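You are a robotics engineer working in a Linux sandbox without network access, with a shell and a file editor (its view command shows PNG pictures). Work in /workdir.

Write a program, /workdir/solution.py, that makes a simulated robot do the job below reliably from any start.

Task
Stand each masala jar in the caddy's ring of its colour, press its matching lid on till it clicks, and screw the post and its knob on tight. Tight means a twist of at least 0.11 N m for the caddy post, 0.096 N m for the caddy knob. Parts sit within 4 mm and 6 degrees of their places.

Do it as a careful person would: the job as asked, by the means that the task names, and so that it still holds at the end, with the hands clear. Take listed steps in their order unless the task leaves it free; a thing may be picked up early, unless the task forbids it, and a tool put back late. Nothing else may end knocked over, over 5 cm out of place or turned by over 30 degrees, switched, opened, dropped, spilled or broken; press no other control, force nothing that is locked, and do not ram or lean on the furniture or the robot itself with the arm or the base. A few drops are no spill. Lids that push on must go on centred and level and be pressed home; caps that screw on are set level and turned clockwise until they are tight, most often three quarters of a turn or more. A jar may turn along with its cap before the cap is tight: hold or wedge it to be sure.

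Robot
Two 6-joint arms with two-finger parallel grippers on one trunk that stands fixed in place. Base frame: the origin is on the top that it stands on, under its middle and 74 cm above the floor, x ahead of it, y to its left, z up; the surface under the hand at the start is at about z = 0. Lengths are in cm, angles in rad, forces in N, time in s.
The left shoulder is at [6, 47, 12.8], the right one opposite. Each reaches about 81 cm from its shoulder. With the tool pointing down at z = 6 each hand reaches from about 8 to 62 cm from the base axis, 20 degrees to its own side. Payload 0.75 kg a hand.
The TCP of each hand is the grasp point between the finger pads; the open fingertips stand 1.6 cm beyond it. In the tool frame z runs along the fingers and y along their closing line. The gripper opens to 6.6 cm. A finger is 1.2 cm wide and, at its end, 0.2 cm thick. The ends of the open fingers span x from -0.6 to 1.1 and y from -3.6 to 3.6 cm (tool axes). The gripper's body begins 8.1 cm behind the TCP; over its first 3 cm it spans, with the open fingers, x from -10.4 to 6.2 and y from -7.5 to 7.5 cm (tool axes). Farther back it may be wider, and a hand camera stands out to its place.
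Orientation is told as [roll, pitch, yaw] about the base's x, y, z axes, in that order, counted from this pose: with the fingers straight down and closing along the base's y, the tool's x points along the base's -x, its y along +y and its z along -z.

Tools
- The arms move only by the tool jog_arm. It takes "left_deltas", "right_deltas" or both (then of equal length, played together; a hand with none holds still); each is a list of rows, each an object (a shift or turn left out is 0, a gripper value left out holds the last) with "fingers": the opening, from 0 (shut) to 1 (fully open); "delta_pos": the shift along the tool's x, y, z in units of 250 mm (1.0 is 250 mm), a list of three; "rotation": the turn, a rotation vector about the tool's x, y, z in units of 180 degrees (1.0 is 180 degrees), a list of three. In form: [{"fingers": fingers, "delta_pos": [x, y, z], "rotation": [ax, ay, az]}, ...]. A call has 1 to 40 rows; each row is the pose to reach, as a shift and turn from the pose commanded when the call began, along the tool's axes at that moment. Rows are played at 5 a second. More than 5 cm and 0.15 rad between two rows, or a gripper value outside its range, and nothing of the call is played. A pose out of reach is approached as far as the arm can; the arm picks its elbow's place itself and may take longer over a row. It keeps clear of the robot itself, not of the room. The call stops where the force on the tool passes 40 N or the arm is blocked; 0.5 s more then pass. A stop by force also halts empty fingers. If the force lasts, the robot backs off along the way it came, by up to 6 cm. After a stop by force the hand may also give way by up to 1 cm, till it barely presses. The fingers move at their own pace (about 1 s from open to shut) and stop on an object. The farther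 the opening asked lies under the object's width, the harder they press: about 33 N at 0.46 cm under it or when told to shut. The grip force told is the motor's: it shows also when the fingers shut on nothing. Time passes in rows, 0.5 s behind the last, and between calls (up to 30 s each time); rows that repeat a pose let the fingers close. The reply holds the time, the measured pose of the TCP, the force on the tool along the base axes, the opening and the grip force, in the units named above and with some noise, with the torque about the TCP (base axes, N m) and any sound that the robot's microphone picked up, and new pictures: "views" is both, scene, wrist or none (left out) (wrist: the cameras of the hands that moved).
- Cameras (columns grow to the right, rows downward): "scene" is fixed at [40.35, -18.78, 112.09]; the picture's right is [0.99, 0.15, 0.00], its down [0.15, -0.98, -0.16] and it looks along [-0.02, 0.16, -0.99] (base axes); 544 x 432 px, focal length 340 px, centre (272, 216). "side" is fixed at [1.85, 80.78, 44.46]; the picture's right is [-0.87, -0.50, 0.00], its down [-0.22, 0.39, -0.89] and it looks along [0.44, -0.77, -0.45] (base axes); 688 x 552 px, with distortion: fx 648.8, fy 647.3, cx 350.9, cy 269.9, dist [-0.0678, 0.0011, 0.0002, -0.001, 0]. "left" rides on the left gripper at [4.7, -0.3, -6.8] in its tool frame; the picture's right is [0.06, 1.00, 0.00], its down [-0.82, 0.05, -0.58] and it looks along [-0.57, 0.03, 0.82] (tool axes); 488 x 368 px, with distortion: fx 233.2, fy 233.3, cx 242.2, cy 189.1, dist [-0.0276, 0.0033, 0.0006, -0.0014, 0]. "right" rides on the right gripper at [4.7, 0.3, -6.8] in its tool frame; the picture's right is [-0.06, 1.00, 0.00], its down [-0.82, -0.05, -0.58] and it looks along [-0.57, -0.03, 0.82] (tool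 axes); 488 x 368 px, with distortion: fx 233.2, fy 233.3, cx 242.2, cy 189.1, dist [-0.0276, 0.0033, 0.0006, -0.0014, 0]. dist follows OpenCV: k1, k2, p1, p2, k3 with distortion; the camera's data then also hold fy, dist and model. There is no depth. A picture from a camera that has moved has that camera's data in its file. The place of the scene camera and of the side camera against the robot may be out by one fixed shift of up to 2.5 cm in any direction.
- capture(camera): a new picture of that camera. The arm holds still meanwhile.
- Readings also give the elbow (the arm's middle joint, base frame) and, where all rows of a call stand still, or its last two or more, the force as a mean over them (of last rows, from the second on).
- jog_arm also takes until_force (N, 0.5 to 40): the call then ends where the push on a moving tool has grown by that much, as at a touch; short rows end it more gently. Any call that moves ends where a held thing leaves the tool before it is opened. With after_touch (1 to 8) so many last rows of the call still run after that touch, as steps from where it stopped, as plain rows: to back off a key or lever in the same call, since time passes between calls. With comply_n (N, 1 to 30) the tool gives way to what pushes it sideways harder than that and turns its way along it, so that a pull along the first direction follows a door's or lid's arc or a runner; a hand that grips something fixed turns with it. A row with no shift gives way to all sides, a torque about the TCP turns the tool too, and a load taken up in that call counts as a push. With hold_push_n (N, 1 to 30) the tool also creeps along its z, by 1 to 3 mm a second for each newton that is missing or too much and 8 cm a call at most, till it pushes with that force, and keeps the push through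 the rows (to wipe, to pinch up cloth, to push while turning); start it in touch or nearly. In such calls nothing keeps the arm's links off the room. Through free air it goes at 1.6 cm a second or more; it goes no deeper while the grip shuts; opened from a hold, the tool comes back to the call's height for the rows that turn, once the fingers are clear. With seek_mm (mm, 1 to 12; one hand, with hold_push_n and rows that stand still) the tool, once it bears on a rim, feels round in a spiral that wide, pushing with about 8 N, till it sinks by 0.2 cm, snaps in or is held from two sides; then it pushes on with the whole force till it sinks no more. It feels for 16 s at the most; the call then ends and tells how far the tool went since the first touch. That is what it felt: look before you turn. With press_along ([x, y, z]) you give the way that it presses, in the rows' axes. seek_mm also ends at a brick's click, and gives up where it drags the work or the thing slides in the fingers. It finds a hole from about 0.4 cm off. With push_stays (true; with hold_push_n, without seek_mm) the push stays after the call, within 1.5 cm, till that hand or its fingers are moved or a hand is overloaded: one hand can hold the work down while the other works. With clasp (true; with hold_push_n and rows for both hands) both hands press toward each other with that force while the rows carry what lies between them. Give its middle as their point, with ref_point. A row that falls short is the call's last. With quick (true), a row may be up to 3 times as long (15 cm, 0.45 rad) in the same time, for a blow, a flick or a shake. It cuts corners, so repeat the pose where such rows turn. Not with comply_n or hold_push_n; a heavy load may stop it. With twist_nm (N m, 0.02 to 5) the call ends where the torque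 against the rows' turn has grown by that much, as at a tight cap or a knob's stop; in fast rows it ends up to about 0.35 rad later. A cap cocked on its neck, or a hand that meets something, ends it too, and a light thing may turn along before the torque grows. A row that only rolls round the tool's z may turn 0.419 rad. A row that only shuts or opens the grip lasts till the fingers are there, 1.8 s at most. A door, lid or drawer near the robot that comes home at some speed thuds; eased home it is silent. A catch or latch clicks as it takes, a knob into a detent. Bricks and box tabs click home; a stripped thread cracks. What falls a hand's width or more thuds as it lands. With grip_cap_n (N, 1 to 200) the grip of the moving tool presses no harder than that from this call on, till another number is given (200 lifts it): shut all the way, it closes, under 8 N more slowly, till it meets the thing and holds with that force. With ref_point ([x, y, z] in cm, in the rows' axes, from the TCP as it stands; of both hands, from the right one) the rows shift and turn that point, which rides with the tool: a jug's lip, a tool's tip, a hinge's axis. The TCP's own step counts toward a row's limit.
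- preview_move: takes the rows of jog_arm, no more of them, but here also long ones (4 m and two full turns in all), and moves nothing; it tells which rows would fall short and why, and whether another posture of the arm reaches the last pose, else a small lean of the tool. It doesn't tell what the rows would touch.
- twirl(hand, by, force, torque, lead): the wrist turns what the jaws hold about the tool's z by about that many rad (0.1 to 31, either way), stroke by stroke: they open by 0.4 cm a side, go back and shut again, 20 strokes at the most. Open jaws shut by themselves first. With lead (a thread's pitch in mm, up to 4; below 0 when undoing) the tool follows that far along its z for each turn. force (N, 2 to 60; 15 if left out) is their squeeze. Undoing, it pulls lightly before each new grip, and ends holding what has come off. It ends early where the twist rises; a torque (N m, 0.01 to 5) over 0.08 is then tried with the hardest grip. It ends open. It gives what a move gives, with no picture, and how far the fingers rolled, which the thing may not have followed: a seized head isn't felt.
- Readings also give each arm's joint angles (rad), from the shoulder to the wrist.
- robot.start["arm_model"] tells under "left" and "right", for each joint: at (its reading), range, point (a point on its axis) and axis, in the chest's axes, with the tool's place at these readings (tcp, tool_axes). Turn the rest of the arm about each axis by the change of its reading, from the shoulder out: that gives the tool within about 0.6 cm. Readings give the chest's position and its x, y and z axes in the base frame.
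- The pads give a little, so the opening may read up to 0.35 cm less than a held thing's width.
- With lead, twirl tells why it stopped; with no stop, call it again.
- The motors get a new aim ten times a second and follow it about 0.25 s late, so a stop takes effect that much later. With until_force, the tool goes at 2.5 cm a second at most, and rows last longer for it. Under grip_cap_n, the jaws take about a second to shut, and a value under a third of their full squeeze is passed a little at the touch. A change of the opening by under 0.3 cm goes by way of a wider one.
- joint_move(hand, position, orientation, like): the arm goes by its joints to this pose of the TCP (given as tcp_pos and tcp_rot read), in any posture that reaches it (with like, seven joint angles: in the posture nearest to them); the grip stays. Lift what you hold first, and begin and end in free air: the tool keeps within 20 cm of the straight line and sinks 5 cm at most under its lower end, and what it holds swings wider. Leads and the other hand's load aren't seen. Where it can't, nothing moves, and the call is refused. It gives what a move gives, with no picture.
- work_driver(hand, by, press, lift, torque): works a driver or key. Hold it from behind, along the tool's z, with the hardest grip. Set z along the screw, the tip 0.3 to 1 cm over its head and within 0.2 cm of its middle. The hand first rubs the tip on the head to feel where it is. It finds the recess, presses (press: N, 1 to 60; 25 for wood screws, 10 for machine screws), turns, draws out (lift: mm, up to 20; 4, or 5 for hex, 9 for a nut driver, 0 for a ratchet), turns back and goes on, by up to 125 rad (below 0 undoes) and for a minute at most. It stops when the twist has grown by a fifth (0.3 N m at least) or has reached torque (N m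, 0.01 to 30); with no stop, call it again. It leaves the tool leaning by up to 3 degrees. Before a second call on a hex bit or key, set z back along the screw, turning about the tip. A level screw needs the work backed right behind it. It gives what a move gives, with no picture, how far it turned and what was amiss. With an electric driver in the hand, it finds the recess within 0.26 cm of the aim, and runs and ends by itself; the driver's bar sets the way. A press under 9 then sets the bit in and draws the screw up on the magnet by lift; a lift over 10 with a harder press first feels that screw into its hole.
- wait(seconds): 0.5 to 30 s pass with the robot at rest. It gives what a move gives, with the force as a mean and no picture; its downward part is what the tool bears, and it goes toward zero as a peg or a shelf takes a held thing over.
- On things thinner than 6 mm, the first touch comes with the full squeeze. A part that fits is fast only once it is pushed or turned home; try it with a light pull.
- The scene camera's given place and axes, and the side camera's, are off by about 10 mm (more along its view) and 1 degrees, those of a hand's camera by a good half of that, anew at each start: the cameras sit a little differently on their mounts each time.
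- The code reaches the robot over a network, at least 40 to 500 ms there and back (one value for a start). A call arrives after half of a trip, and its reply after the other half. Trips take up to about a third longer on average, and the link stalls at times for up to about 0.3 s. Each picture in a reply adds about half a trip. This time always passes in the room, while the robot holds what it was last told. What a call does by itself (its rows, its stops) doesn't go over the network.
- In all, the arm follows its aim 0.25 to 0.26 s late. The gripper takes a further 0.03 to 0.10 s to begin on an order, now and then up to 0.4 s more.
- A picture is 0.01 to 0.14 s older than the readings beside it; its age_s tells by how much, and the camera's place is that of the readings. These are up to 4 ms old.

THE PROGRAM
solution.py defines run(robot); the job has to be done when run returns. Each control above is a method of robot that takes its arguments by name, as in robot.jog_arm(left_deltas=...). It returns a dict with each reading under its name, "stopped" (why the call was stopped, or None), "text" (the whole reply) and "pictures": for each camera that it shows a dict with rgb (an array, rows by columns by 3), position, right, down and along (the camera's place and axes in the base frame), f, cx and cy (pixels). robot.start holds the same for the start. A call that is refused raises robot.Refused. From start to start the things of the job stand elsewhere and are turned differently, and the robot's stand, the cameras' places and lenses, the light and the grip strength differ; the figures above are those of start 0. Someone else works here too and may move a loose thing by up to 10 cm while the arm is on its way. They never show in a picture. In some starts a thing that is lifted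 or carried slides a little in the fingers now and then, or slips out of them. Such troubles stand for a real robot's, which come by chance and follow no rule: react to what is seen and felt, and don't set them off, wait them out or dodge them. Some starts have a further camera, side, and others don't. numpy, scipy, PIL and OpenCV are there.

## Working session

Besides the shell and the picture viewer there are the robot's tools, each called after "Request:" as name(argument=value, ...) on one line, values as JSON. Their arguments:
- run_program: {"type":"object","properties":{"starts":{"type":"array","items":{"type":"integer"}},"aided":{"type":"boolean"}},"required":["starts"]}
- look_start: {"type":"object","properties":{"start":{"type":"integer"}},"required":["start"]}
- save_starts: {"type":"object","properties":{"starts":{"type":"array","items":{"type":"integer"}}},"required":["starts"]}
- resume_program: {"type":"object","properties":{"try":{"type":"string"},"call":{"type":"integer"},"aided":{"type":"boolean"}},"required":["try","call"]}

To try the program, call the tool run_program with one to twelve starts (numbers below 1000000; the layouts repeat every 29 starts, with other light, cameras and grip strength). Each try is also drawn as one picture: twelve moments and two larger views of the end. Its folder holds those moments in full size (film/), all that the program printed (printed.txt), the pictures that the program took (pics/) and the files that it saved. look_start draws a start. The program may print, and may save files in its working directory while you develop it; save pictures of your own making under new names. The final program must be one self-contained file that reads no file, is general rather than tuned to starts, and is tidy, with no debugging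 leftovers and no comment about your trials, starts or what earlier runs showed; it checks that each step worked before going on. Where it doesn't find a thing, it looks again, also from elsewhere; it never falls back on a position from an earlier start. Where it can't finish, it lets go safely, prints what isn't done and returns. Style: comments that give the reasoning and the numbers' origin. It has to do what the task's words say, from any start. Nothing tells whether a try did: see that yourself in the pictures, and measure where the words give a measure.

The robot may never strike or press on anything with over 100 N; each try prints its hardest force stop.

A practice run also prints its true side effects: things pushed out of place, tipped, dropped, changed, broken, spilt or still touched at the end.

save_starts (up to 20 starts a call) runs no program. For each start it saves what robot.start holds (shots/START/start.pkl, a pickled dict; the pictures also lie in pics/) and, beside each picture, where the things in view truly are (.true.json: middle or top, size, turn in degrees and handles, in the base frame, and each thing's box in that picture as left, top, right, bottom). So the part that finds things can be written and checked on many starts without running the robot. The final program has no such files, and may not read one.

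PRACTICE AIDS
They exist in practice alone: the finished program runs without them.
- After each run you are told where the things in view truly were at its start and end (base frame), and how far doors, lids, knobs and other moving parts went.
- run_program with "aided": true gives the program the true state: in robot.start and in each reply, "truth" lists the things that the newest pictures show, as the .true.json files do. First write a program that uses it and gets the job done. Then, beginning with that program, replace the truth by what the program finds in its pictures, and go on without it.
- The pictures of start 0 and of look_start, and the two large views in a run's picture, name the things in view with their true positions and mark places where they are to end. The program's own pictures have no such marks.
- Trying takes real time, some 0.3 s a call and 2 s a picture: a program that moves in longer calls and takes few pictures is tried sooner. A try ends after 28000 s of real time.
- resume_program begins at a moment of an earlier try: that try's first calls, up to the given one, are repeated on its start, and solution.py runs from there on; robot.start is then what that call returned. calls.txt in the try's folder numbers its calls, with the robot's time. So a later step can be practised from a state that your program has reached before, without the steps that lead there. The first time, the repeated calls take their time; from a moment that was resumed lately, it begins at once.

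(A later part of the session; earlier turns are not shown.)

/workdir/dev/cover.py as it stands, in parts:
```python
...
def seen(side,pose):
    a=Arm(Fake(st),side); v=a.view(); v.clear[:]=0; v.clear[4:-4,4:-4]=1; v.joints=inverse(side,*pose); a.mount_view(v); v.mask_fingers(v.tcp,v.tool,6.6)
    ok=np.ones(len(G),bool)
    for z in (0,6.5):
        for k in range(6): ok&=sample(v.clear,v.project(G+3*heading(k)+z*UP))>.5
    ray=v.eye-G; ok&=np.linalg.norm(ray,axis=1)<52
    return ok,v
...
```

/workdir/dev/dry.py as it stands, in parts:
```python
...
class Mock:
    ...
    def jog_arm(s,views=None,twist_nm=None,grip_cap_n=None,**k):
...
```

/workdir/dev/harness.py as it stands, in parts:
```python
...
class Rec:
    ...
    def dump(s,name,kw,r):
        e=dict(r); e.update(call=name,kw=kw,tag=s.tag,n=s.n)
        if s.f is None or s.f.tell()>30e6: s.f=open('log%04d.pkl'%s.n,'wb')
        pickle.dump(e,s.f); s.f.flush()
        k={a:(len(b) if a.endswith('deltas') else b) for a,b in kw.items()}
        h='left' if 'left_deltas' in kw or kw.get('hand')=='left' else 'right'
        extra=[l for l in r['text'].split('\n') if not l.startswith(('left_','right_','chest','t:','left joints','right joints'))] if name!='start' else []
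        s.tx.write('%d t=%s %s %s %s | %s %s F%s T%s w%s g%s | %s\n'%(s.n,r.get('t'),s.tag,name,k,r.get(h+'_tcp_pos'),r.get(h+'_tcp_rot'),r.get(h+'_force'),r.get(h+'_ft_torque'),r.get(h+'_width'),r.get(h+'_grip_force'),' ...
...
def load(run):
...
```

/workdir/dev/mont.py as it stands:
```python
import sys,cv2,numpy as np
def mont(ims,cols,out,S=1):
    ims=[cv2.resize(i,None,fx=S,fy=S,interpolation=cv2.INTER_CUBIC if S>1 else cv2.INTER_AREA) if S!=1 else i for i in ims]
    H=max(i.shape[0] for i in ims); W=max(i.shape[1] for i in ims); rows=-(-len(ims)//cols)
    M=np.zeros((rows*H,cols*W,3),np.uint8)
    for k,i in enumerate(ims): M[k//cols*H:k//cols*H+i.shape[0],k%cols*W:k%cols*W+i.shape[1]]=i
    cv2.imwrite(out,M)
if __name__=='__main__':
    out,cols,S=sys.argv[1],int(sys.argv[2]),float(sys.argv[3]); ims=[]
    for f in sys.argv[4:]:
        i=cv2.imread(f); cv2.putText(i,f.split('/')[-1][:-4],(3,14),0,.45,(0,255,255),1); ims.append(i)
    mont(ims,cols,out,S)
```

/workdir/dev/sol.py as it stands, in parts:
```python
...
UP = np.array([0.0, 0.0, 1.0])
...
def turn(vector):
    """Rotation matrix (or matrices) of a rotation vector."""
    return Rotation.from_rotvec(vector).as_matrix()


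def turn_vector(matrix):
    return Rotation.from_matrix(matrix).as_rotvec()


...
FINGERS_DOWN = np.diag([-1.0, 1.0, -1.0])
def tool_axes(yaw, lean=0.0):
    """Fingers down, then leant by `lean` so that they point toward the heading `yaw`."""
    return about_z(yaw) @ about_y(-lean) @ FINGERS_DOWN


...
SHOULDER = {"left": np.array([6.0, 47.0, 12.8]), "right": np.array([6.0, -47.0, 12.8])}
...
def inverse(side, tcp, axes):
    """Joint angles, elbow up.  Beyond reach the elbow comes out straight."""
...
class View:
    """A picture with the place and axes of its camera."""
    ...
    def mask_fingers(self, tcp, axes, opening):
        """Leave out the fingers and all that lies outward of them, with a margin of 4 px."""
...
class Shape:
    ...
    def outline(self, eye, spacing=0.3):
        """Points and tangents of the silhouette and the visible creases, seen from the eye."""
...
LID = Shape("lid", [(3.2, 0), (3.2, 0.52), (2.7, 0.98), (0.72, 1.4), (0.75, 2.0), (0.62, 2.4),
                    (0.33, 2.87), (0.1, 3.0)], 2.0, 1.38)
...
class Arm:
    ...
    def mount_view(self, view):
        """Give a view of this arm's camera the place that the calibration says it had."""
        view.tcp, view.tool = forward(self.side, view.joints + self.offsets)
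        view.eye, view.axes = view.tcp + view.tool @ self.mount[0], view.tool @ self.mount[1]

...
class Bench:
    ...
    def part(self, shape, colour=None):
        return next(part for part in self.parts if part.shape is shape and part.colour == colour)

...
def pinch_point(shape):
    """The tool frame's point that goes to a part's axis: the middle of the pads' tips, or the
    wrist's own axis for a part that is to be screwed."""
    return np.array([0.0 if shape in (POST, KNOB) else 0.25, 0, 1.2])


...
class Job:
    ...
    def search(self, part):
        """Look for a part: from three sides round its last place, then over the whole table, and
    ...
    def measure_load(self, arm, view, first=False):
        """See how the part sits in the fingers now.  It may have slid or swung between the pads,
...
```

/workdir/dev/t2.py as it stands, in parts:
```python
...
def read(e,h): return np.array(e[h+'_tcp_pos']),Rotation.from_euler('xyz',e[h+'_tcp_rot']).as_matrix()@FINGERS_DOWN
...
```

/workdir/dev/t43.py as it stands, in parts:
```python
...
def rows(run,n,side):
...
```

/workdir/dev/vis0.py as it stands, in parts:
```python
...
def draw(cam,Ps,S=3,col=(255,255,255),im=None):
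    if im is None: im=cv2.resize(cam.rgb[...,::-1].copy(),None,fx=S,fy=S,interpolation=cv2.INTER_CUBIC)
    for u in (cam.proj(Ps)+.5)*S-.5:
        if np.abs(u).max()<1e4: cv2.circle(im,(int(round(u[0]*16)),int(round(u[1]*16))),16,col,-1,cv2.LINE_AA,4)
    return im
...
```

View /tmp/m.png

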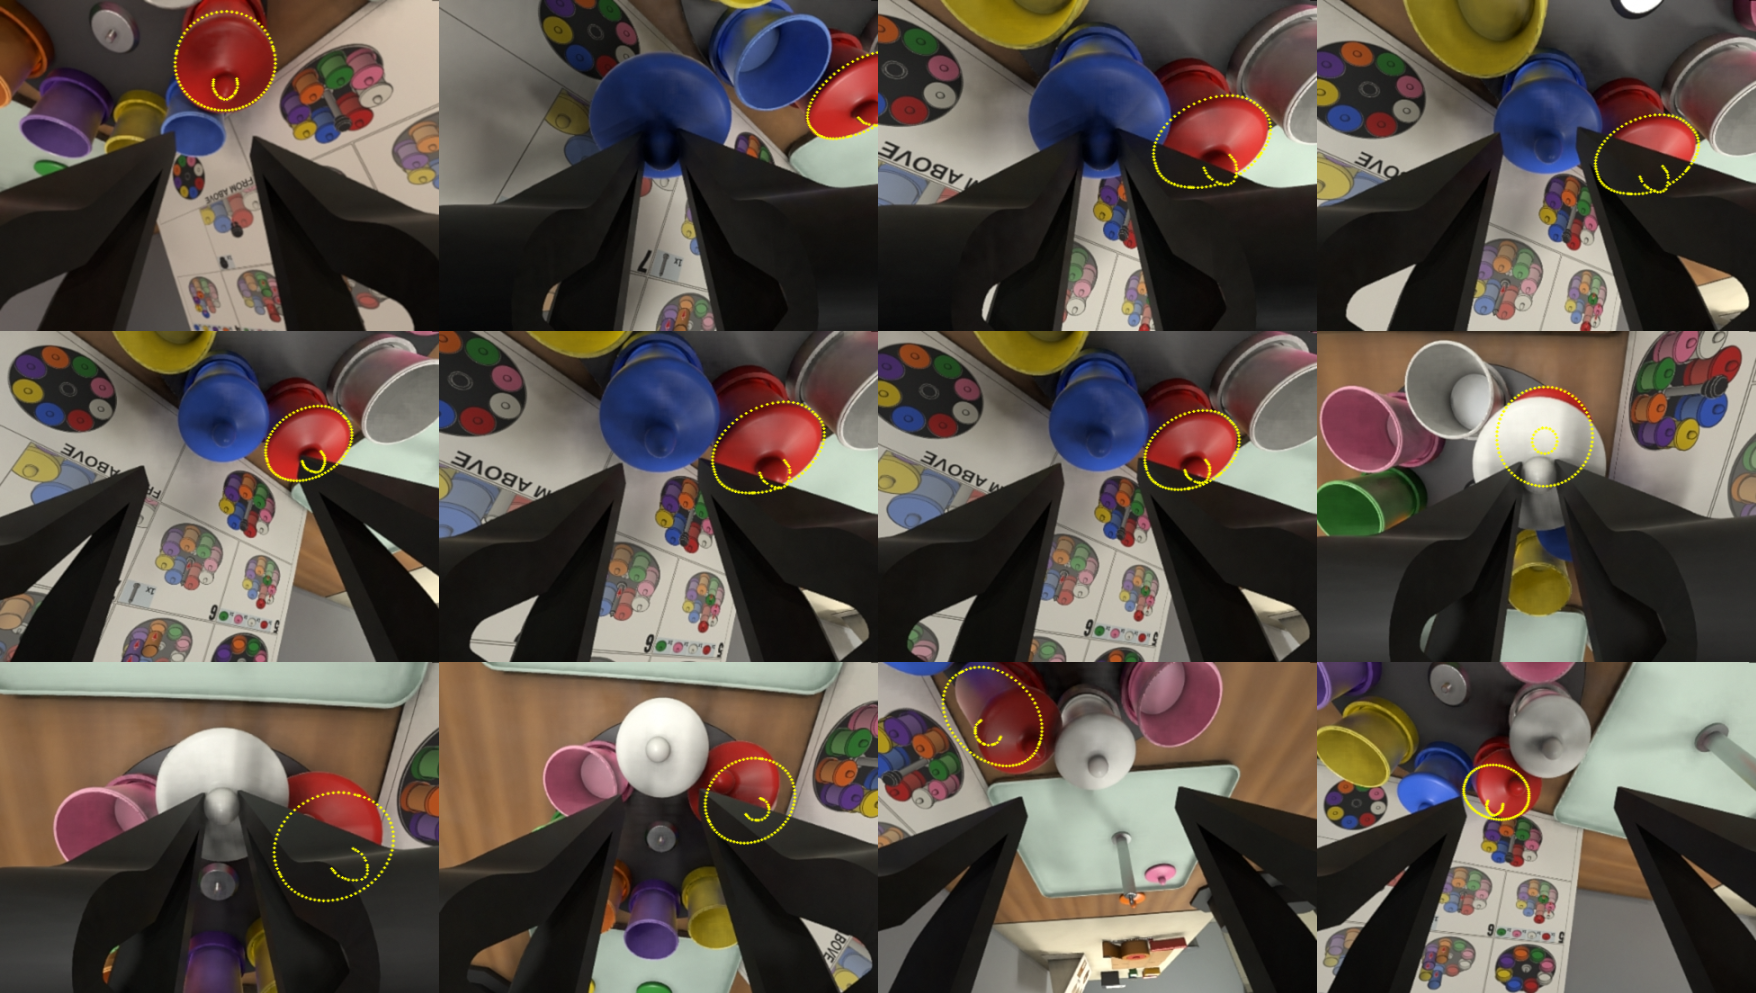

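```bash
cd /workdir; cat > solution.py <<'EOF'
def show(r):
    print([l for l in r["text"].split("\n") if not l.startswith(("left","chest"))])
def run(robot):
    show(robot.start)
    r=robot.jog_arm(right_deltas=[{}]*2,views="both"); show(r)
    for t in r.get("truth") or []:
        if t["centre"][0] > 36 and t["centre"][2] > 4 and t["centre"][1]>-8: print(t["name"], t["centre"], t.get("tilt"))
EOF
cat runs/052_start1006/pics/319_right.json; echo; cat runs/052_start1006/pics/321_right.json
```

```text
{"position": [45.89, 0.7, 22.92], "right": [0.9988, 0.0469, -0.0156], "down": [0.0495, -0.951, 0.305], "along": [-0.0005, -0.3054, -0.9523], "f": 233.2, "cx": 242.2, "cy": 189.1, "fy": 233.3, "dist": [-0.0276, 0.0033, 0.0006, -0.0014, 0], "model": "radial", "age_s": 0.082}
{"position": [39.75, 4.57, 19.01], "right": [0.9986, 0.0513, -0.0136], "down": [0.053, -0.9508, 0.3053], "along": [0.0027, -0.3057, -0.9521], "f": 233.2, "cx": 242.2, "cy": 189.1, "fy": 233.3, "dist": [-0.0276, 0.0033, 0.0006, -0.0014, 0], "model": "radial", "age_s": 0.08}
```

Request:
resume_program(try="052_start1006", call=278, aided=true)

```text
start 1006: the program ran to its end; ended at 532 s after 1 calls; force stops 0; side effects: sc lid white is still touched; picture: runs/056_start1006/film.png
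truly, at the start (base frame, cm): spice caddy middle [39.6, -6.5, 1.5], turned -90.0 degrees; masala jar middle [37.1, -27.5, 3.6], turned -90.0 degrees; masala jar middle [46.1, 22.0, 3.6], turned -6.0 degrees; masala jar middle [63.5, 22.7, 3.2], turned 105.0 degrees; masala jar middle [58.7, -42.0, 3.2], turned 54.0 degrees; masala jar middle [45.5, 31.4, 3.6], turned -71.0 degrees; masala jar middle [26.7, -58.2, 3.2], turned 103.0 degrees; masala jar middle [14.6, 21.3, 3.2], turned 18.0 degrees; masala jar middle [29.6, -28.6, 3.6], turned -4.0 degrees; masala jar lid middle [11.4, 31.4, 1.5], turned 75.0 degrees; masala jar lid middle [27.3, -37.0, 1.9], turned -90.0 degrees; masala jar lid middle [45.9, -47.4, 1.9], turned -4.0 degrees; masala jar lid middle [32.3, 45.0, 1.5], turned 157.0 degrees; masala jar lid middle [41.1, -37.0, 1.9], turned 93.0 degrees; masala jar lid middle [27.3, 33.5, 1.9], turned -90.0 degrees; masala jar lid middle [12.1, -34.5, 1.5], turned -21.0 degrees
truly, at the end (base frame, cm): spice caddy middle [39.6, -6.5, 1.5], turned -90.0 degrees; masala jar middle [48.8, -6.4, 4.4], turned -48.0 degrees; masala jar middle [46.1, -12.9, 4.4], turned -86.0 degrees; masala jar middle [39.6, -15.7, 4.4], turned 17.0 degrees; masala jar middle [33.1, -12.9, 4.4], turned 171.0 degrees; masala jar middle [30.5, -6.6, 4.4], turned -135.0 degrees; masala jar middle [33.0, -0.1, 4.4], turned -176.0 degrees; masala jar middle [39.3, 2.7, 4.6], turned 37.0 degrees; masala jar middle [45.9, 0.0, 5.3], turned 14.0 degrees; masala jar lid middle [48.8, -6.4, 8.6], turned 40.0 degrees; masala jar lid middle [27.3, -37.0, 1.9], turned -90.0 degrees; masala jar lid middle [45.9, -47.4, 1.9], turned -4.0 degrees; masala jar lid middle [32.3, 45.0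, 1.5], turned 157.0 degrees; masala jar lid middle [41.1, -37.0, 1.9], turned 93.0 degrees; masala jar lid middle [27.3, 33.5, 1.9], turned -90.0 degrees; masala jar lid middle [39.7, 2.7, 9.2], turned -171.0 degrees
['t: 530.7', 'right_tcp_pos: [39.74, 2.3, 10.98]', 'right_tcp_rot: [-0.012, 0.291, -1.469]', 'right_force: [8.1, 9.2, 3.8]', 'right_ft_torque: [0.01, 0.04, 0.0]', 'right_width: 1.38', 'right_grip_force: 33.1', 'right_joint angles: [0.901, 0.798, 0.0, 0.752, 0.215, 1.391, 2.349]', 'right_elbow: [21.94, -27.05, 29.45]', "right joints allow a turn about the tool's z of: [0.698, -5.411]"]
['t: 531.8', 'right_tcp_pos: [39.75, 2.29, 10.99]', 'right_tcp_rot: [-0.012, 0.291, -1.469]', 'right_force: [4.6, 6.2, 2.2]', 'right_mean force: [5.06, 6.6, 2.2]', 'right_ft_torque: [0.03, -0.02, -0.02]', 'right_width: 1.38', 'right_grip_force: 32.8', 'right_joint angles: [0.901, 0.798, 0.0, 0.752, 0.215, 1.391, 2.349]', 'right_elbow: [21.94, -27.05, 29.45]', "right joints allow a turn about the tool's z of: [0.698, -5.411]"]
masala jar [48.8, -6.4, 4.4] 0
masala jar [39.3, 2.7, 4.6] 5
masala jar [45.9, 0.0, 5.3] 37
masala jar lid [48.8, -6.4, 8.6] 0
masala jar lid [39.7, 2.7, 9.2] 2
```

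```bash
cd /workdir; cat > dev/t71.py <<'EOF'
import sys,json; sys.path.insert(0,'/workdir/dev')
from watch import *
from PIL import Image
job=pickle.load(open('runs/053_start1006/state_264.pkl','rb'))
def view(n,side,opening):
    arm=job.arms[side=='right']; b='runs/052_start1006/pics/%03d_%s'%(n,side)
    p=json.load(open(b+'.json')); p['rgb']=np.array(Image.open(b+'.png').convert('RGB')); arm.picture=p; arm.reply=dict(arm.reply); arm.reply[side+'_width']=opening
    v=View(p); ax=v.axes@arm.given_mount[1].T; tcp=v.eye-ax@arm.given_mount[0]
    v.joints=inverse(side,tcp,ax); arm.mount_view(v); v.mask_fingers(v.tcp,v.tool,opening); return arm,v
ims=[]
fo=sol.fit_outline
def spy(*a,**k):
    f=fo(*a,**k); print('   ',a[2],'->',f.place,'sup %.2f n %d'%(f.support,f.count), np.degrees(turn_vector(f.axes@a[3].T))); return f
sol.fit_outline=spy
for n in (319,321):
    arm,v=view(n,'right',1.38); arm.load=job.bench.part(LID,'white')
    arm.load_axes=tool_axes(0,-0.3).T; arm.foot=pinch_point(LID)-arm.load_axes@(2*UP)
    print(arm.foot)
    r=job.measure_load(arm,v,first=True); print(n,arm.foot,r[1])
    ims.append(draw(v,r[1]+LID.outline(r[2].T@(v.eye-r[1]))[0]@r[2].T,2,(0,255,255)))
from mont import mont
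mont(ims,2,'/tmp/m.png',0.9)
EOF
rm -f /tmp/m.png; python3 dev/t71.py
```

```text
[-0.341  0.     3.111]
    [0.25 0.   1.2 ] -> [0.295 0.004 1.19 ] sup 0.96 n 50 [0.002 0.397 0.   ]
    [0.25 0.   1.2 ] -> [0.319 0.011 1.147] sup 0.98 n 51 [0.197 0.397 0.   ]
319 [-0.259  0.005  3.061] [45.614 -1.297 11.805]
[-0.341  0.     3.111]
    [0.25 0.   1.2 ] -> [0.289 0.011 1.193] sup 0.69 n 37 [-0.     0.345 -0.   ]
    [0.25 0.   1.2 ] -> [0.322 0.002 1.14 ] sup 0.88 n 46 [0.129 0.498 0.   ]
321 [-0.253 -0.002  3.056] [39.52   2.57   7.903]
```

View /tmp/m.png

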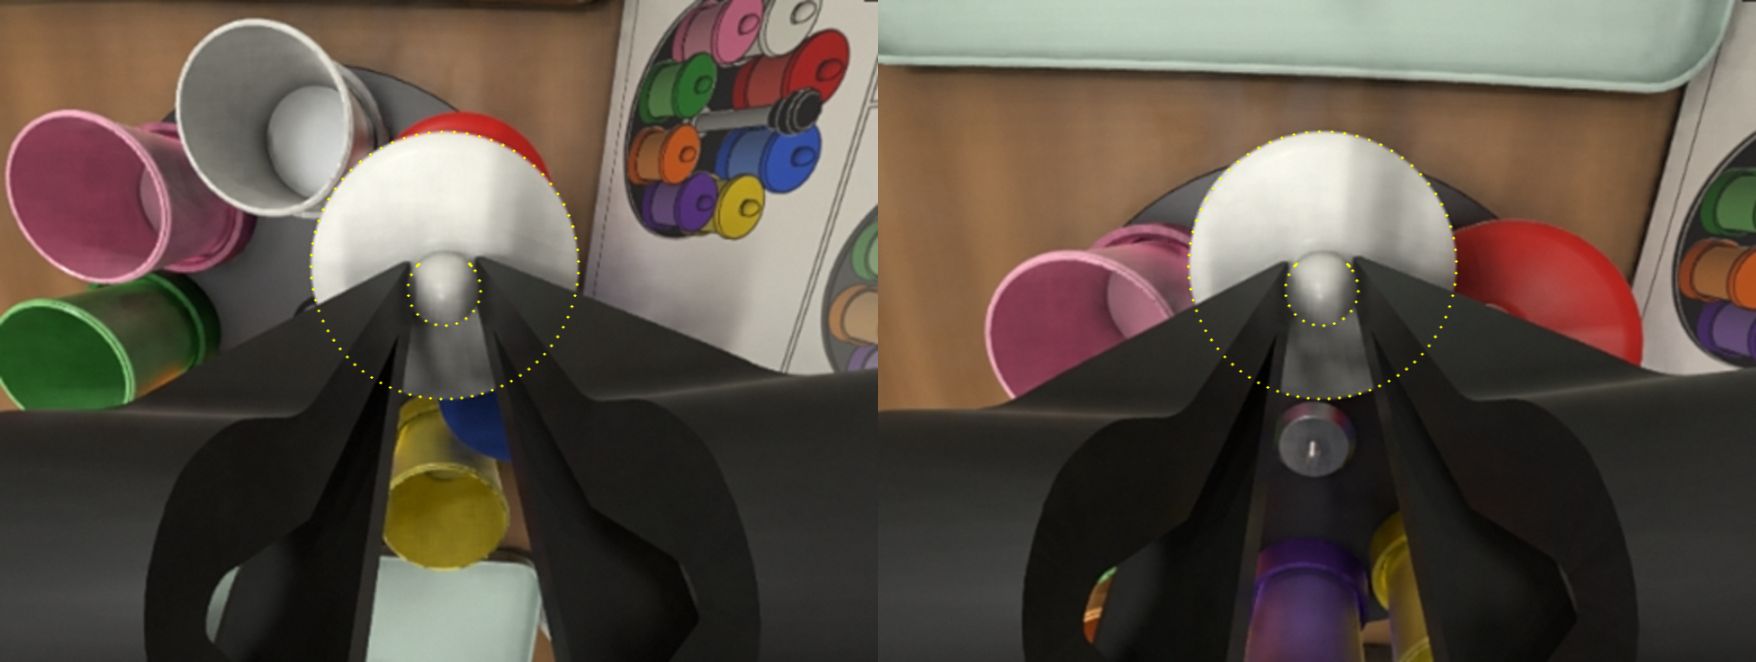

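```bash
cd /workdir; cat > dev/t72.py <<'EOF'
import sys,glob,re; sys.path.insert(0,'/workdir/dev')
from harness import *
from sol import *
def reading(e,s): return np.array(e[s+'_tcp_pos']), Rotation.from_euler('xyz',e[s+'_tcp_rot']).as_matrix()@FINGERS_DOWN
out=[]
for d in sorted(sum([glob.glob('runs/%s_start*'%n) for n in sys.argv[1:]],[])):
    L=load(d[5:]); aim={s:reading(L[0],s) for s in SHOULDER}
    for e in L[1:]:
        kw=e['kw']
        if e['call']=='joint_move':
            s=kw['hand']; aim[s]=np.array(kw['position']),Rotation.from_euler('xyz',kw['orientation']).as_matrix()@FINGERS_DOWN; continue
        s='left' if 'left_deltas' in kw else 'right'; rows=kw[s+'_deltas']; p,A=aim[s]
        path=[p+A@np.array(r['delta_pos'])*25 for r in rows]
        aim[s]=path[-1],A@turn(np.array(rows[-1]['rotation'])*np.pi)
        rd=reading(e,s)
        if e['stopped'] or re.search(rf"out of reach.* {len(rows)} \(",e['text']): aim[s]=rd; continue
        out.append(dict(run=d[5:],n=e['n'],tag=e['tag'],side=s,rows=len(rows),miss=rd[0]-aim[s][0],aim=aim[s][0],move=aim[s][0]-p,F=np.array(e[s+'_force']),q=e[s+'_joint angles'],w=e[s+'_width'],look='views' in kw,ang=turn_vector(aim[s][1].T@rd[1])))
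    del L
pickle.dump(out,open('tmp/aims.pkl','wb'))
EOF
time python3 dev/t72.py 050 051 053; python3 - <<'EOF'
import pickle,numpy as np
np.set_printoptions(precision=2,suppress=True,linewidth=200)
o=pickle.load(open('/workdir/tmp/aims.pkl','rb'))
a=[(x,p) for p,x in zip(o,o[1:]) if x['tag']=='bring_over' and p['tag']=='bring_over' and p['look'] and not x['look'] and x['rows']>=5]
z=np.array([x['miss'][2] for x,p in a]); print(len(z),np.percentile(z,[0,1,5,25,50,75,95,100]))
z=np.array([p['miss'][2] for x,p in a]); print(len(z),np.percentile(z,[0,1,5,25,50,75,95,100]))
for x,p in sorted(a,key=lambda t:t[0]['miss'][2])[:25]: print(x['run'],x['n'],x['side'],'w',x['w'],'miss',x['miss'],'before',p['miss'],'move',x['move'],'F',x['F'],'bend %.2f'%(x['q'][3]-.196))
EOF
```

```text
399 [-2.31 -2.14 -1.87 -1.22 -0.7   0.14  0.6   0.76]
399 [-1.7  -1.56 -1.11 -0.31  0.05  0.25  0.56  0.81]
051_start208 445 right w 3.67 miss [ 0.04  0.11 -2.31] before [-0.17 -0.13 -0.78] move [-0.27 -0.34 -0.51] F [ 8.4 10.5  2.3] bend 0.35
050_start130 460 left w 3.62 miss [ 0.02  0.03 -2.26] before [-0.03  0.25 -0.73] move [-1.48 -0.97 -0.48] F [  8.5 -10.8   2. ] bend 0.36
051_start212 459 left w 3.64 miss [-0.03 -0.07 -2.25] before [ 0.03  0.24 -0.81] move [-0.25  0.69 -0.59] F [  7.7 -10.9   2.7] bend 0.40
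050_start203 449 left w 3.61 miss [ 0.09 -0.08 -2.16] before [-0.04  0.11 -0.98] move [-0.68  0.78 -0.4 ] F [  8.5 -10.5   2.5] bend 0.42
050_start202 445 left w 3.62 miss [ 0.1  -0.   -2.14] before [ 0.03  0.13 -0.53] move [-0.92  0.94 -0.49] F [  7.7 -10.4   2.5] bend 0.46
050_start200 456 right w 3.62 miss [ 0.18 -0.04 -2.1 ] before [-0.06 -0.03 -0.74] move [-1.27 -1.08 -0.51] F [8.2 9.8 3.3] bend 0.53
050_start203 128 left w 5.43 miss [-0.02 -0.01 -2.1 ] before [ 0.23  0.1  -0.92] move [ 2.16  5.55 -4.91] F [ 7.9 -6.6  0.7] bend 0.75
050_start203 364 left w 1.67 miss [ 0.13  0.12 -2.09] before [ 0.    0.06 -1.03] move [ 3.6   1.47 -8.9 ] F [ 7.  -9.2  0.3] bend 0.69
051_start206 437 left w 3.65 miss [ 0.18 -0.05 -2.09] before [ 0.01  0.16 -0.42] move [-0.67  0.27 -0.5 ] F [  8.2 -10.1   2.6] bend 0.40
051_start211 459 left w 3.61 miss [ 0.18 -0.01 -2.09] before [-0.05  0.29 -0.56] move [ 2.75  2.87 -0.36] F [  7.8 -10.3   2.8] bend 0.38
051_start211 437 left w 3.66 miss [ 0.1  -0.11 -2.08] before [-0.09  0.01 -0.32] move [-0.76  0.77 -0.34] F [  6.8 -10.3   2.1] bend 0.41
051_start213 466 left w 3.63 miss [ 0.03 -0.05 -2.06] before [-0.02  0.16 -0.77] move [-1.55  0.23 -0.33] F [  8.1 -10.6   1.9] bend 0.44
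053_start1006 478 right w 3.65 miss [ 0.19  0.03 -2.05] before [-0.16 -0.09 -0.99] move [-1.32 -1.23 -0.47] F [ 7.8 10.3  2.7] bend 0.52
050_start205 404 right w 1.63 miss [-0.17  0.02 -2.04] before [ 0.11  0.03 -0.9 ] move [ 3.81 -2.21 -9.17] F [7.1 8.5 0.7] bend 0.69
050_start203 287 left w 1.39 miss [ 0.07  0.13 -2.  ] before [-0.12  0.11 -0.85] move [ 6.1   3.84 -2.64] F [  6.1 -10.    3.2] bend 0.55
050_start205 494 right w 3.63 miss [ 0.06  0.03 -1.99] before [-0.12 -0.15 -0.69] move [-1.07 -0.83 -0.48] F [7.3 8.1 2.9] bend 0.48
050_start203 75 left w 5.47 miss [ 0.03  0.36 -1.99] before [-0.24  0.4  -0.97] move [ 8.13 -1.85 -5.  ] F [ 5.9 -6.5  0.8] bend 0.67
051_start210 484 right w 3.66 miss [ 0.12 -0.05 -1.97] before [-0.17 -0.05 -0.25] move [-1.2  -1.02 -0.45] F [ 7.5 10.3  2.7] bend 0.51
050_start203 271 left w 1.35 miss [-0.09  0.09 -1.93] before [-0.18  0.15 -1.05] move [ 3.03  6.71 -2.65] F [ 8.2 -7.1  2.6] bend 0.73
050_start203 217 left w 1.33 miss [-0.07  0.12 -1.92] before [ 0.02  0.17 -1.12] move [ 6.16  5.96 -2.59] F [ 8.8 -8.3  3.1] bend 0.58
050_start203 164 left w 5.39 miss [-0.01  0.21 -1.86] before [-0.12 -0.04 -1.68] move [ 8.84  4.55 -5.09] F [ 4.2 -8.9 -0.6] bend 0.71
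051_start214 490 left w 3.64 miss [ 0.04 -0.   -1.82] before [ 0.02  0.22 -0.4 ] move [-0.19  0.41 -0.51] F [ 5.8 -8.4  1.3] bend 0.34
051_start217 208 right w 5.37 miss [ 0.08 -0.02 -1.76] before [ 0.17 -0.01 -1.7 ] move [ 8.17 -1.99 -4.84] F [ 5.2 12.2  0.6] bend 0.46
050_start201 449 left w 3.63 miss [ 0.04 -0.04 -1.76] before [-0.19  0.07 -0.75] move [-0.71 -0.04 -0.62] F [ 8.2 -7.8  2.8] bend 0.36
051_start208 38 right w 5.39 miss [ 0.16 -0.16 -1.73] before [-0.09  0.09 -0.06] move [ 7.97 -4.07 -4.84] F [9.2 9.  0.3] bend 0.55
real	0m5.118s
user	0m2.396s
sys	0m1.089s
```

```bash
cd /workdir; python3 - <<'EOF'
import pickle,numpy as np
np.set_printoptions(precision=2,suppress=True,linewidth=200)
o=pickle.load(open('/workdir/tmp/aims.pkl','rb'))
a=[x for x in o if x['tag'] in('bring_over','pick','put_down','') and x['rows']>=3]
b=np.array([x['q'][3]-.196 for x in a]); z=np.array([x['miss'][2] for x in a]); dz=np.array([x['move'][2] for x in a])
for lo,hi in zip([0,.3,.45,.6,.75,.9,1.05,1.2,1.4,1.7],[.3,.45,.6,.75,.9,1.05,1.2,1.4,1.7,3]):
    m=(b>=lo)&(b<hi); print(lo,hi,m.sum(),np.percentile(z[m],[0,2,10,50,90,100]))
for r in sorted({x['run'] for x in a}):
    print(r,[ '%.2f'%min(x['miss'][2] for x in a if x['run']==r and x['side']==s) for s in('left','right')])
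EOF
```

```text
0 0.3 160 [-1.68 -1.03 -0.74  0.11  0.48  0.81]
0.3 0.45 65 [-2.38 -2.31 -2.15 -1.17  0.22  0.53]
0.45 0.6 216 [-2.37 -2.14 -1.72 -1.26  0.05  0.38]
0.6 0.75 414 [-2.73 -1.97 -1.39 -0.59  0.35  0.76]
0.75 0.9 349 [-2.18 -1.4  -1.16 -0.16  0.44  0.78]
0.9 1.05 255 [-1.47 -1.34 -1.03  0.02  0.47  0.66]
1.05 1.2 377 [-2.   -1.44 -1.16  0.15  0.55  0.8 ]
1.2 1.4 332 [-1.05 -0.82 -0.35  0.06  0.54  0.9 ]
1.4 1.7 397 [-1.2  -0.88 -0.48 -0.21  0.43  0.75]
1.7 3 535 [-1.06 -0.42 -0.25  0.13  0.46  4.01]
050_start129 ['-1.31', '-1.52']
050_start130 ['-2.26', '-1.56']
050_start200 ['-1.38', '-2.10']
050_start201 ['-2.09', '-1.46']
050_start202 ['-2.16', '-1.57']
050_start203 ['-2.73', '-1.60']
050_start204 ['-1.63', '-1.47']
050_start205 ['-1.39', '-2.17']
051_start206 ['-2.12', '-1.87']
051_start207 ['-2.12', '-1.50']
051_start208 ['-1.55', '-2.38']
051_start209 ['-2.08', '-1.41']
051_start210 ['-1.20', '-1.98']
051_start211 ['-2.20', '-1.57']
051_start212 ['-2.25', '-1.37']
051_start213 ['-2.06', '-1.44']
051_start214 ['-2.32', '-1.73']
051_start215 ['-1.37', '-1.59']
051_start216 ['-1.35', '-1.48']
051_start217 ['-1.72', '-1.76']
053_start1006 ['-1.39', '-2.05']
053_start1007 ['-1.52', '-1.45']
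```

```bash
cd /workdir; python3 - <<'EOF'
import glob,re,numpy as np
np.set_printoptions(precision=2,suppress=True,linewidth=200)
R=[]
for f in sorted(glob.glob('runs/05[013]_start*/detail.txt')):
    L=open(f).read().split('\n')
    for i,l in enumerate(L):
        if 'press_lid' in l and 'TROUBLE' not in l:
            S=[];seen=set()
            for m in L[i+1:]:
                g=re.match(r'  \[(\d+)\] steer r (\S+) t (\S+) z (\S+) ang (\S+) F \[(.*?)\](.*)',m)
                if not g: break
                if g[1] in seen: continue
                seen.add(g[1]); S.append([float(g[k]) for k in (2,3,4,5)]+eval('['+g[6]+']')+['snap' in g[7]])
            S=np.array(S); R.append((f[5:-11],l,S))
n=np.array([len(S) for _,_,S in R]); print(np.bincount(n))
F=np.array([S[:,6].max() for _,_,S in R]); print(np.percentile(F,[0,10,25,50,75,90,97,100]))
for f,l,S in sorted(R,key=lambda r:-r[2][:,6].max())[:28]: print(f,l[:30],'r',S[:,0],'t',S[-3:,1],'F',S[:,6].round(0),S[-1,7])
EOF
```

```text
[ 0  4 61 48 21 17 11  8  4  3  0  1]
[ 0.5   2.87  5.1   7.5  10.6  13.62 18.21 28.2 ]
051_start215 [219 t=463.3] press_lid left   r [0.11 0.25 0.18 0.16 0.15 0.19 0.16 0.14 0.23] t [ 0.01 -0.04  0.02] F [ 2. 12.  6. 10. 12. 17. 16. 18. 28.] 0.0
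053_start1007 [232 t=406.3] press_lid left   r [-2.04 -1.81 -1.83 -1.95 -2.07 -2.   -1.97 -1.94 -1.88] t [-0.05 -0.06 -0.05] F [ 3.  5. 10. 12. 15. 17. 20. 22. 27.] 0.0
050_start202 [225 t=407.3] press_lid right  r [0.03 0.04 0.14 0.14 0.03 0.02 0.15 0.19 0.22 0.2  0.19] t [0.03 0.12 0.13] F [ 2.  5.  8.  8.  4.  9. 13. 16. 18. 21. 24.] 1.0
051_start208 [333 t=713.8] press_lid right  r [0.   0.12 0.14 0.06 0.08 0.16 0.22 0.26 0.1 ] t [ 0.07  0.   -0.16] F [ 3.  5.  9.  5. 11. 14. 20. 20. 23.] 1.0
050_start202 [334 t=587.9] press_lid left   r [0.13 0.17 0.1  0.12] t [-0.05  0.02 -0.08] F [ 9. 11.  5. 19.] 1.0
050_start202 [286 t=500.7] press_lid left   r [0.07 0.08 0.08 0.05 0.01 0.05 0.2  0.17] t [0.03 0.03 0.02] F [ 2.  5.  8.  6.  7. 11.  7. 18.] 1.0
051_start209 [277 t=496.8] press_lid left   r [0.03 0.11 0.05 0.08 0.08 0.13 0.18 0.07] t [-0.04  0.04  0.03] F [ 3.  6.  8.  7.  8. 10. 18. 14.] 1.0
051_start213 [272 t=513.5] press_lid right  r [-0.01  0.16  0.16  0.11  0.07  0.07] t [-0.13 -0.12 -0.1 ] F [ 6.  8. 10.  7. 11. 16.] 1.0
051_start212 [268 t=563.2] press_lid right  r [0.05 0.09 0.09 0.11 0.09 0.07 0.12] t [0.05 0.07 0.1 ] F [ 3.  6.  5.  7. 10. 10. 16.] 1.0
051_start214 [349 t=732.8] press_lid right  r [0.24 0.15 0.09 0.02 0.03 0.16 0.11 0.13] t [ 0.08 -0.07  0.01] F [ 3.  6.  7.  1.  7. 12. 13. 16.] 1.0
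050_start200 [309 t=683.4] press_lid right  r [0.14 0.2  0.21 0.11] t [-0.   -0.01 -0.08] F [ 9. 12. 15. 15.] 1.0
050_start200 [240 t=542.9] press_lid right  r [-0.04  0.11  0.08  0.12  0.11  0.02  0.07  0.08] t [0.08 0.04 0.01] F [ 0.  4.  7. 10.  6.  6. 11. 15.] 1.0
051_start209 [329 t=579.8] press_lid left   r [0.05 0.21 0.13] t [0.04 0.05 0.01] F [ 5.  5. 15.] 1.0
051_start213 [291 t=543.1] press_lid left   r [0.03 0.09 0.09 0.03 0.06 0.15 0.07] t [-0.   -0.01  0.03] F [ 4.  6.  7.  3.  7. 15. 12.] 1.0
051_start206 [246 t=434.0] press_lid left   r [0.01 0.07 0.18 0.04 0.05 0.14 0.13] t [ 0.05 -0.07 -0.12] F [ 4.  6.  7.  3.  9. 11. 15.] 1.0
051_start213 [235 t=453.4] press_lid right  r [0.06 0.11 0.11 0.11 0.08 0.08 0.01] t [0.   0.07 0.  ] F [ 4.  5.  8.  9.  4.  8. 15.] 1.0
050_start205 [362 t=635.3] press_lid right  r [0.07 0.24 0.2 ] t [ 0.06 -0.04  0.03] F [ 5.  3. 14.] 1.0
050_start129 [254 t=490.1] press_lid right  r [ 0.15  0.25  0.15  0.22 -0.01] t [-0.14 -0.12  0.03] F [ 1.  7. 11. 14.  9.] 1.0
051_start207 [272 t=512.5] press_lid left   r [0.13 0.12 0.16 0.01 0.03 0.06] t [0.08 0.09 0.03] F [ 4.  6.  7.  2.  6. 14.] 1.0
051_start214 [273 t=593.1] press_lid right  r [ 0.16  0.04  0.12 -0.01 -0.04  0.09  0.21] t [ 0.08 -0.08 -0.03] F [ 2.  5.  6.  4.  4.  6. 14.] 1.0
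050_start203 [351 t=727.1] press_lid left   r [0.06 0.11 0.19] t [0.02 0.02 0.02] F [ 2.  6. 13.] 1.0
051_start210 [330 t=716.4] press_lid right  r [0.06 0.22 0.13] t [-0.05  0.01  0.  ] F [ 3.  6. 13.] 1.0
050_start202 [249 t=440.7] press_lid left   r [0.08 0.11 0.13 0.11 0.02 0.16 0.07] t [-0.01 -0.05  0.01] F [ 3.  6.  7.  7.  9. 12. 13.] 1.0
051_start215 [369 t=757.4] press_lid right  r [0.06 0.18] t [ 0.   -0.03] F [ 3. 13.] 1.0
051_start216 [326 t=643.4] press_lid right  r [0.03 0.13 0.1 ] t [0.09 0.04 0.03] F [ 2.  8. 13.] 1.0
050_start204 [314 t=555.7] press_lid right  r [ 0.2   0.16 -0.06] t [-0.05  0.03  0.05] F [ 3. 11. 13.] 1.0
051_start208 [299 t=645.1] press_lid right  r [-0.02  0.11  0.03  0.05  0.08] t [0.03 0.13 0.06] F [ 5.  9.  3.  3. 13.] 1.0
051_start217 [365 t=700.0] press_lid left   r [0.27 0.41 0.1 ] t [0.07 0.09 0.03] F [ 5. 10. 12.] 1.0
```

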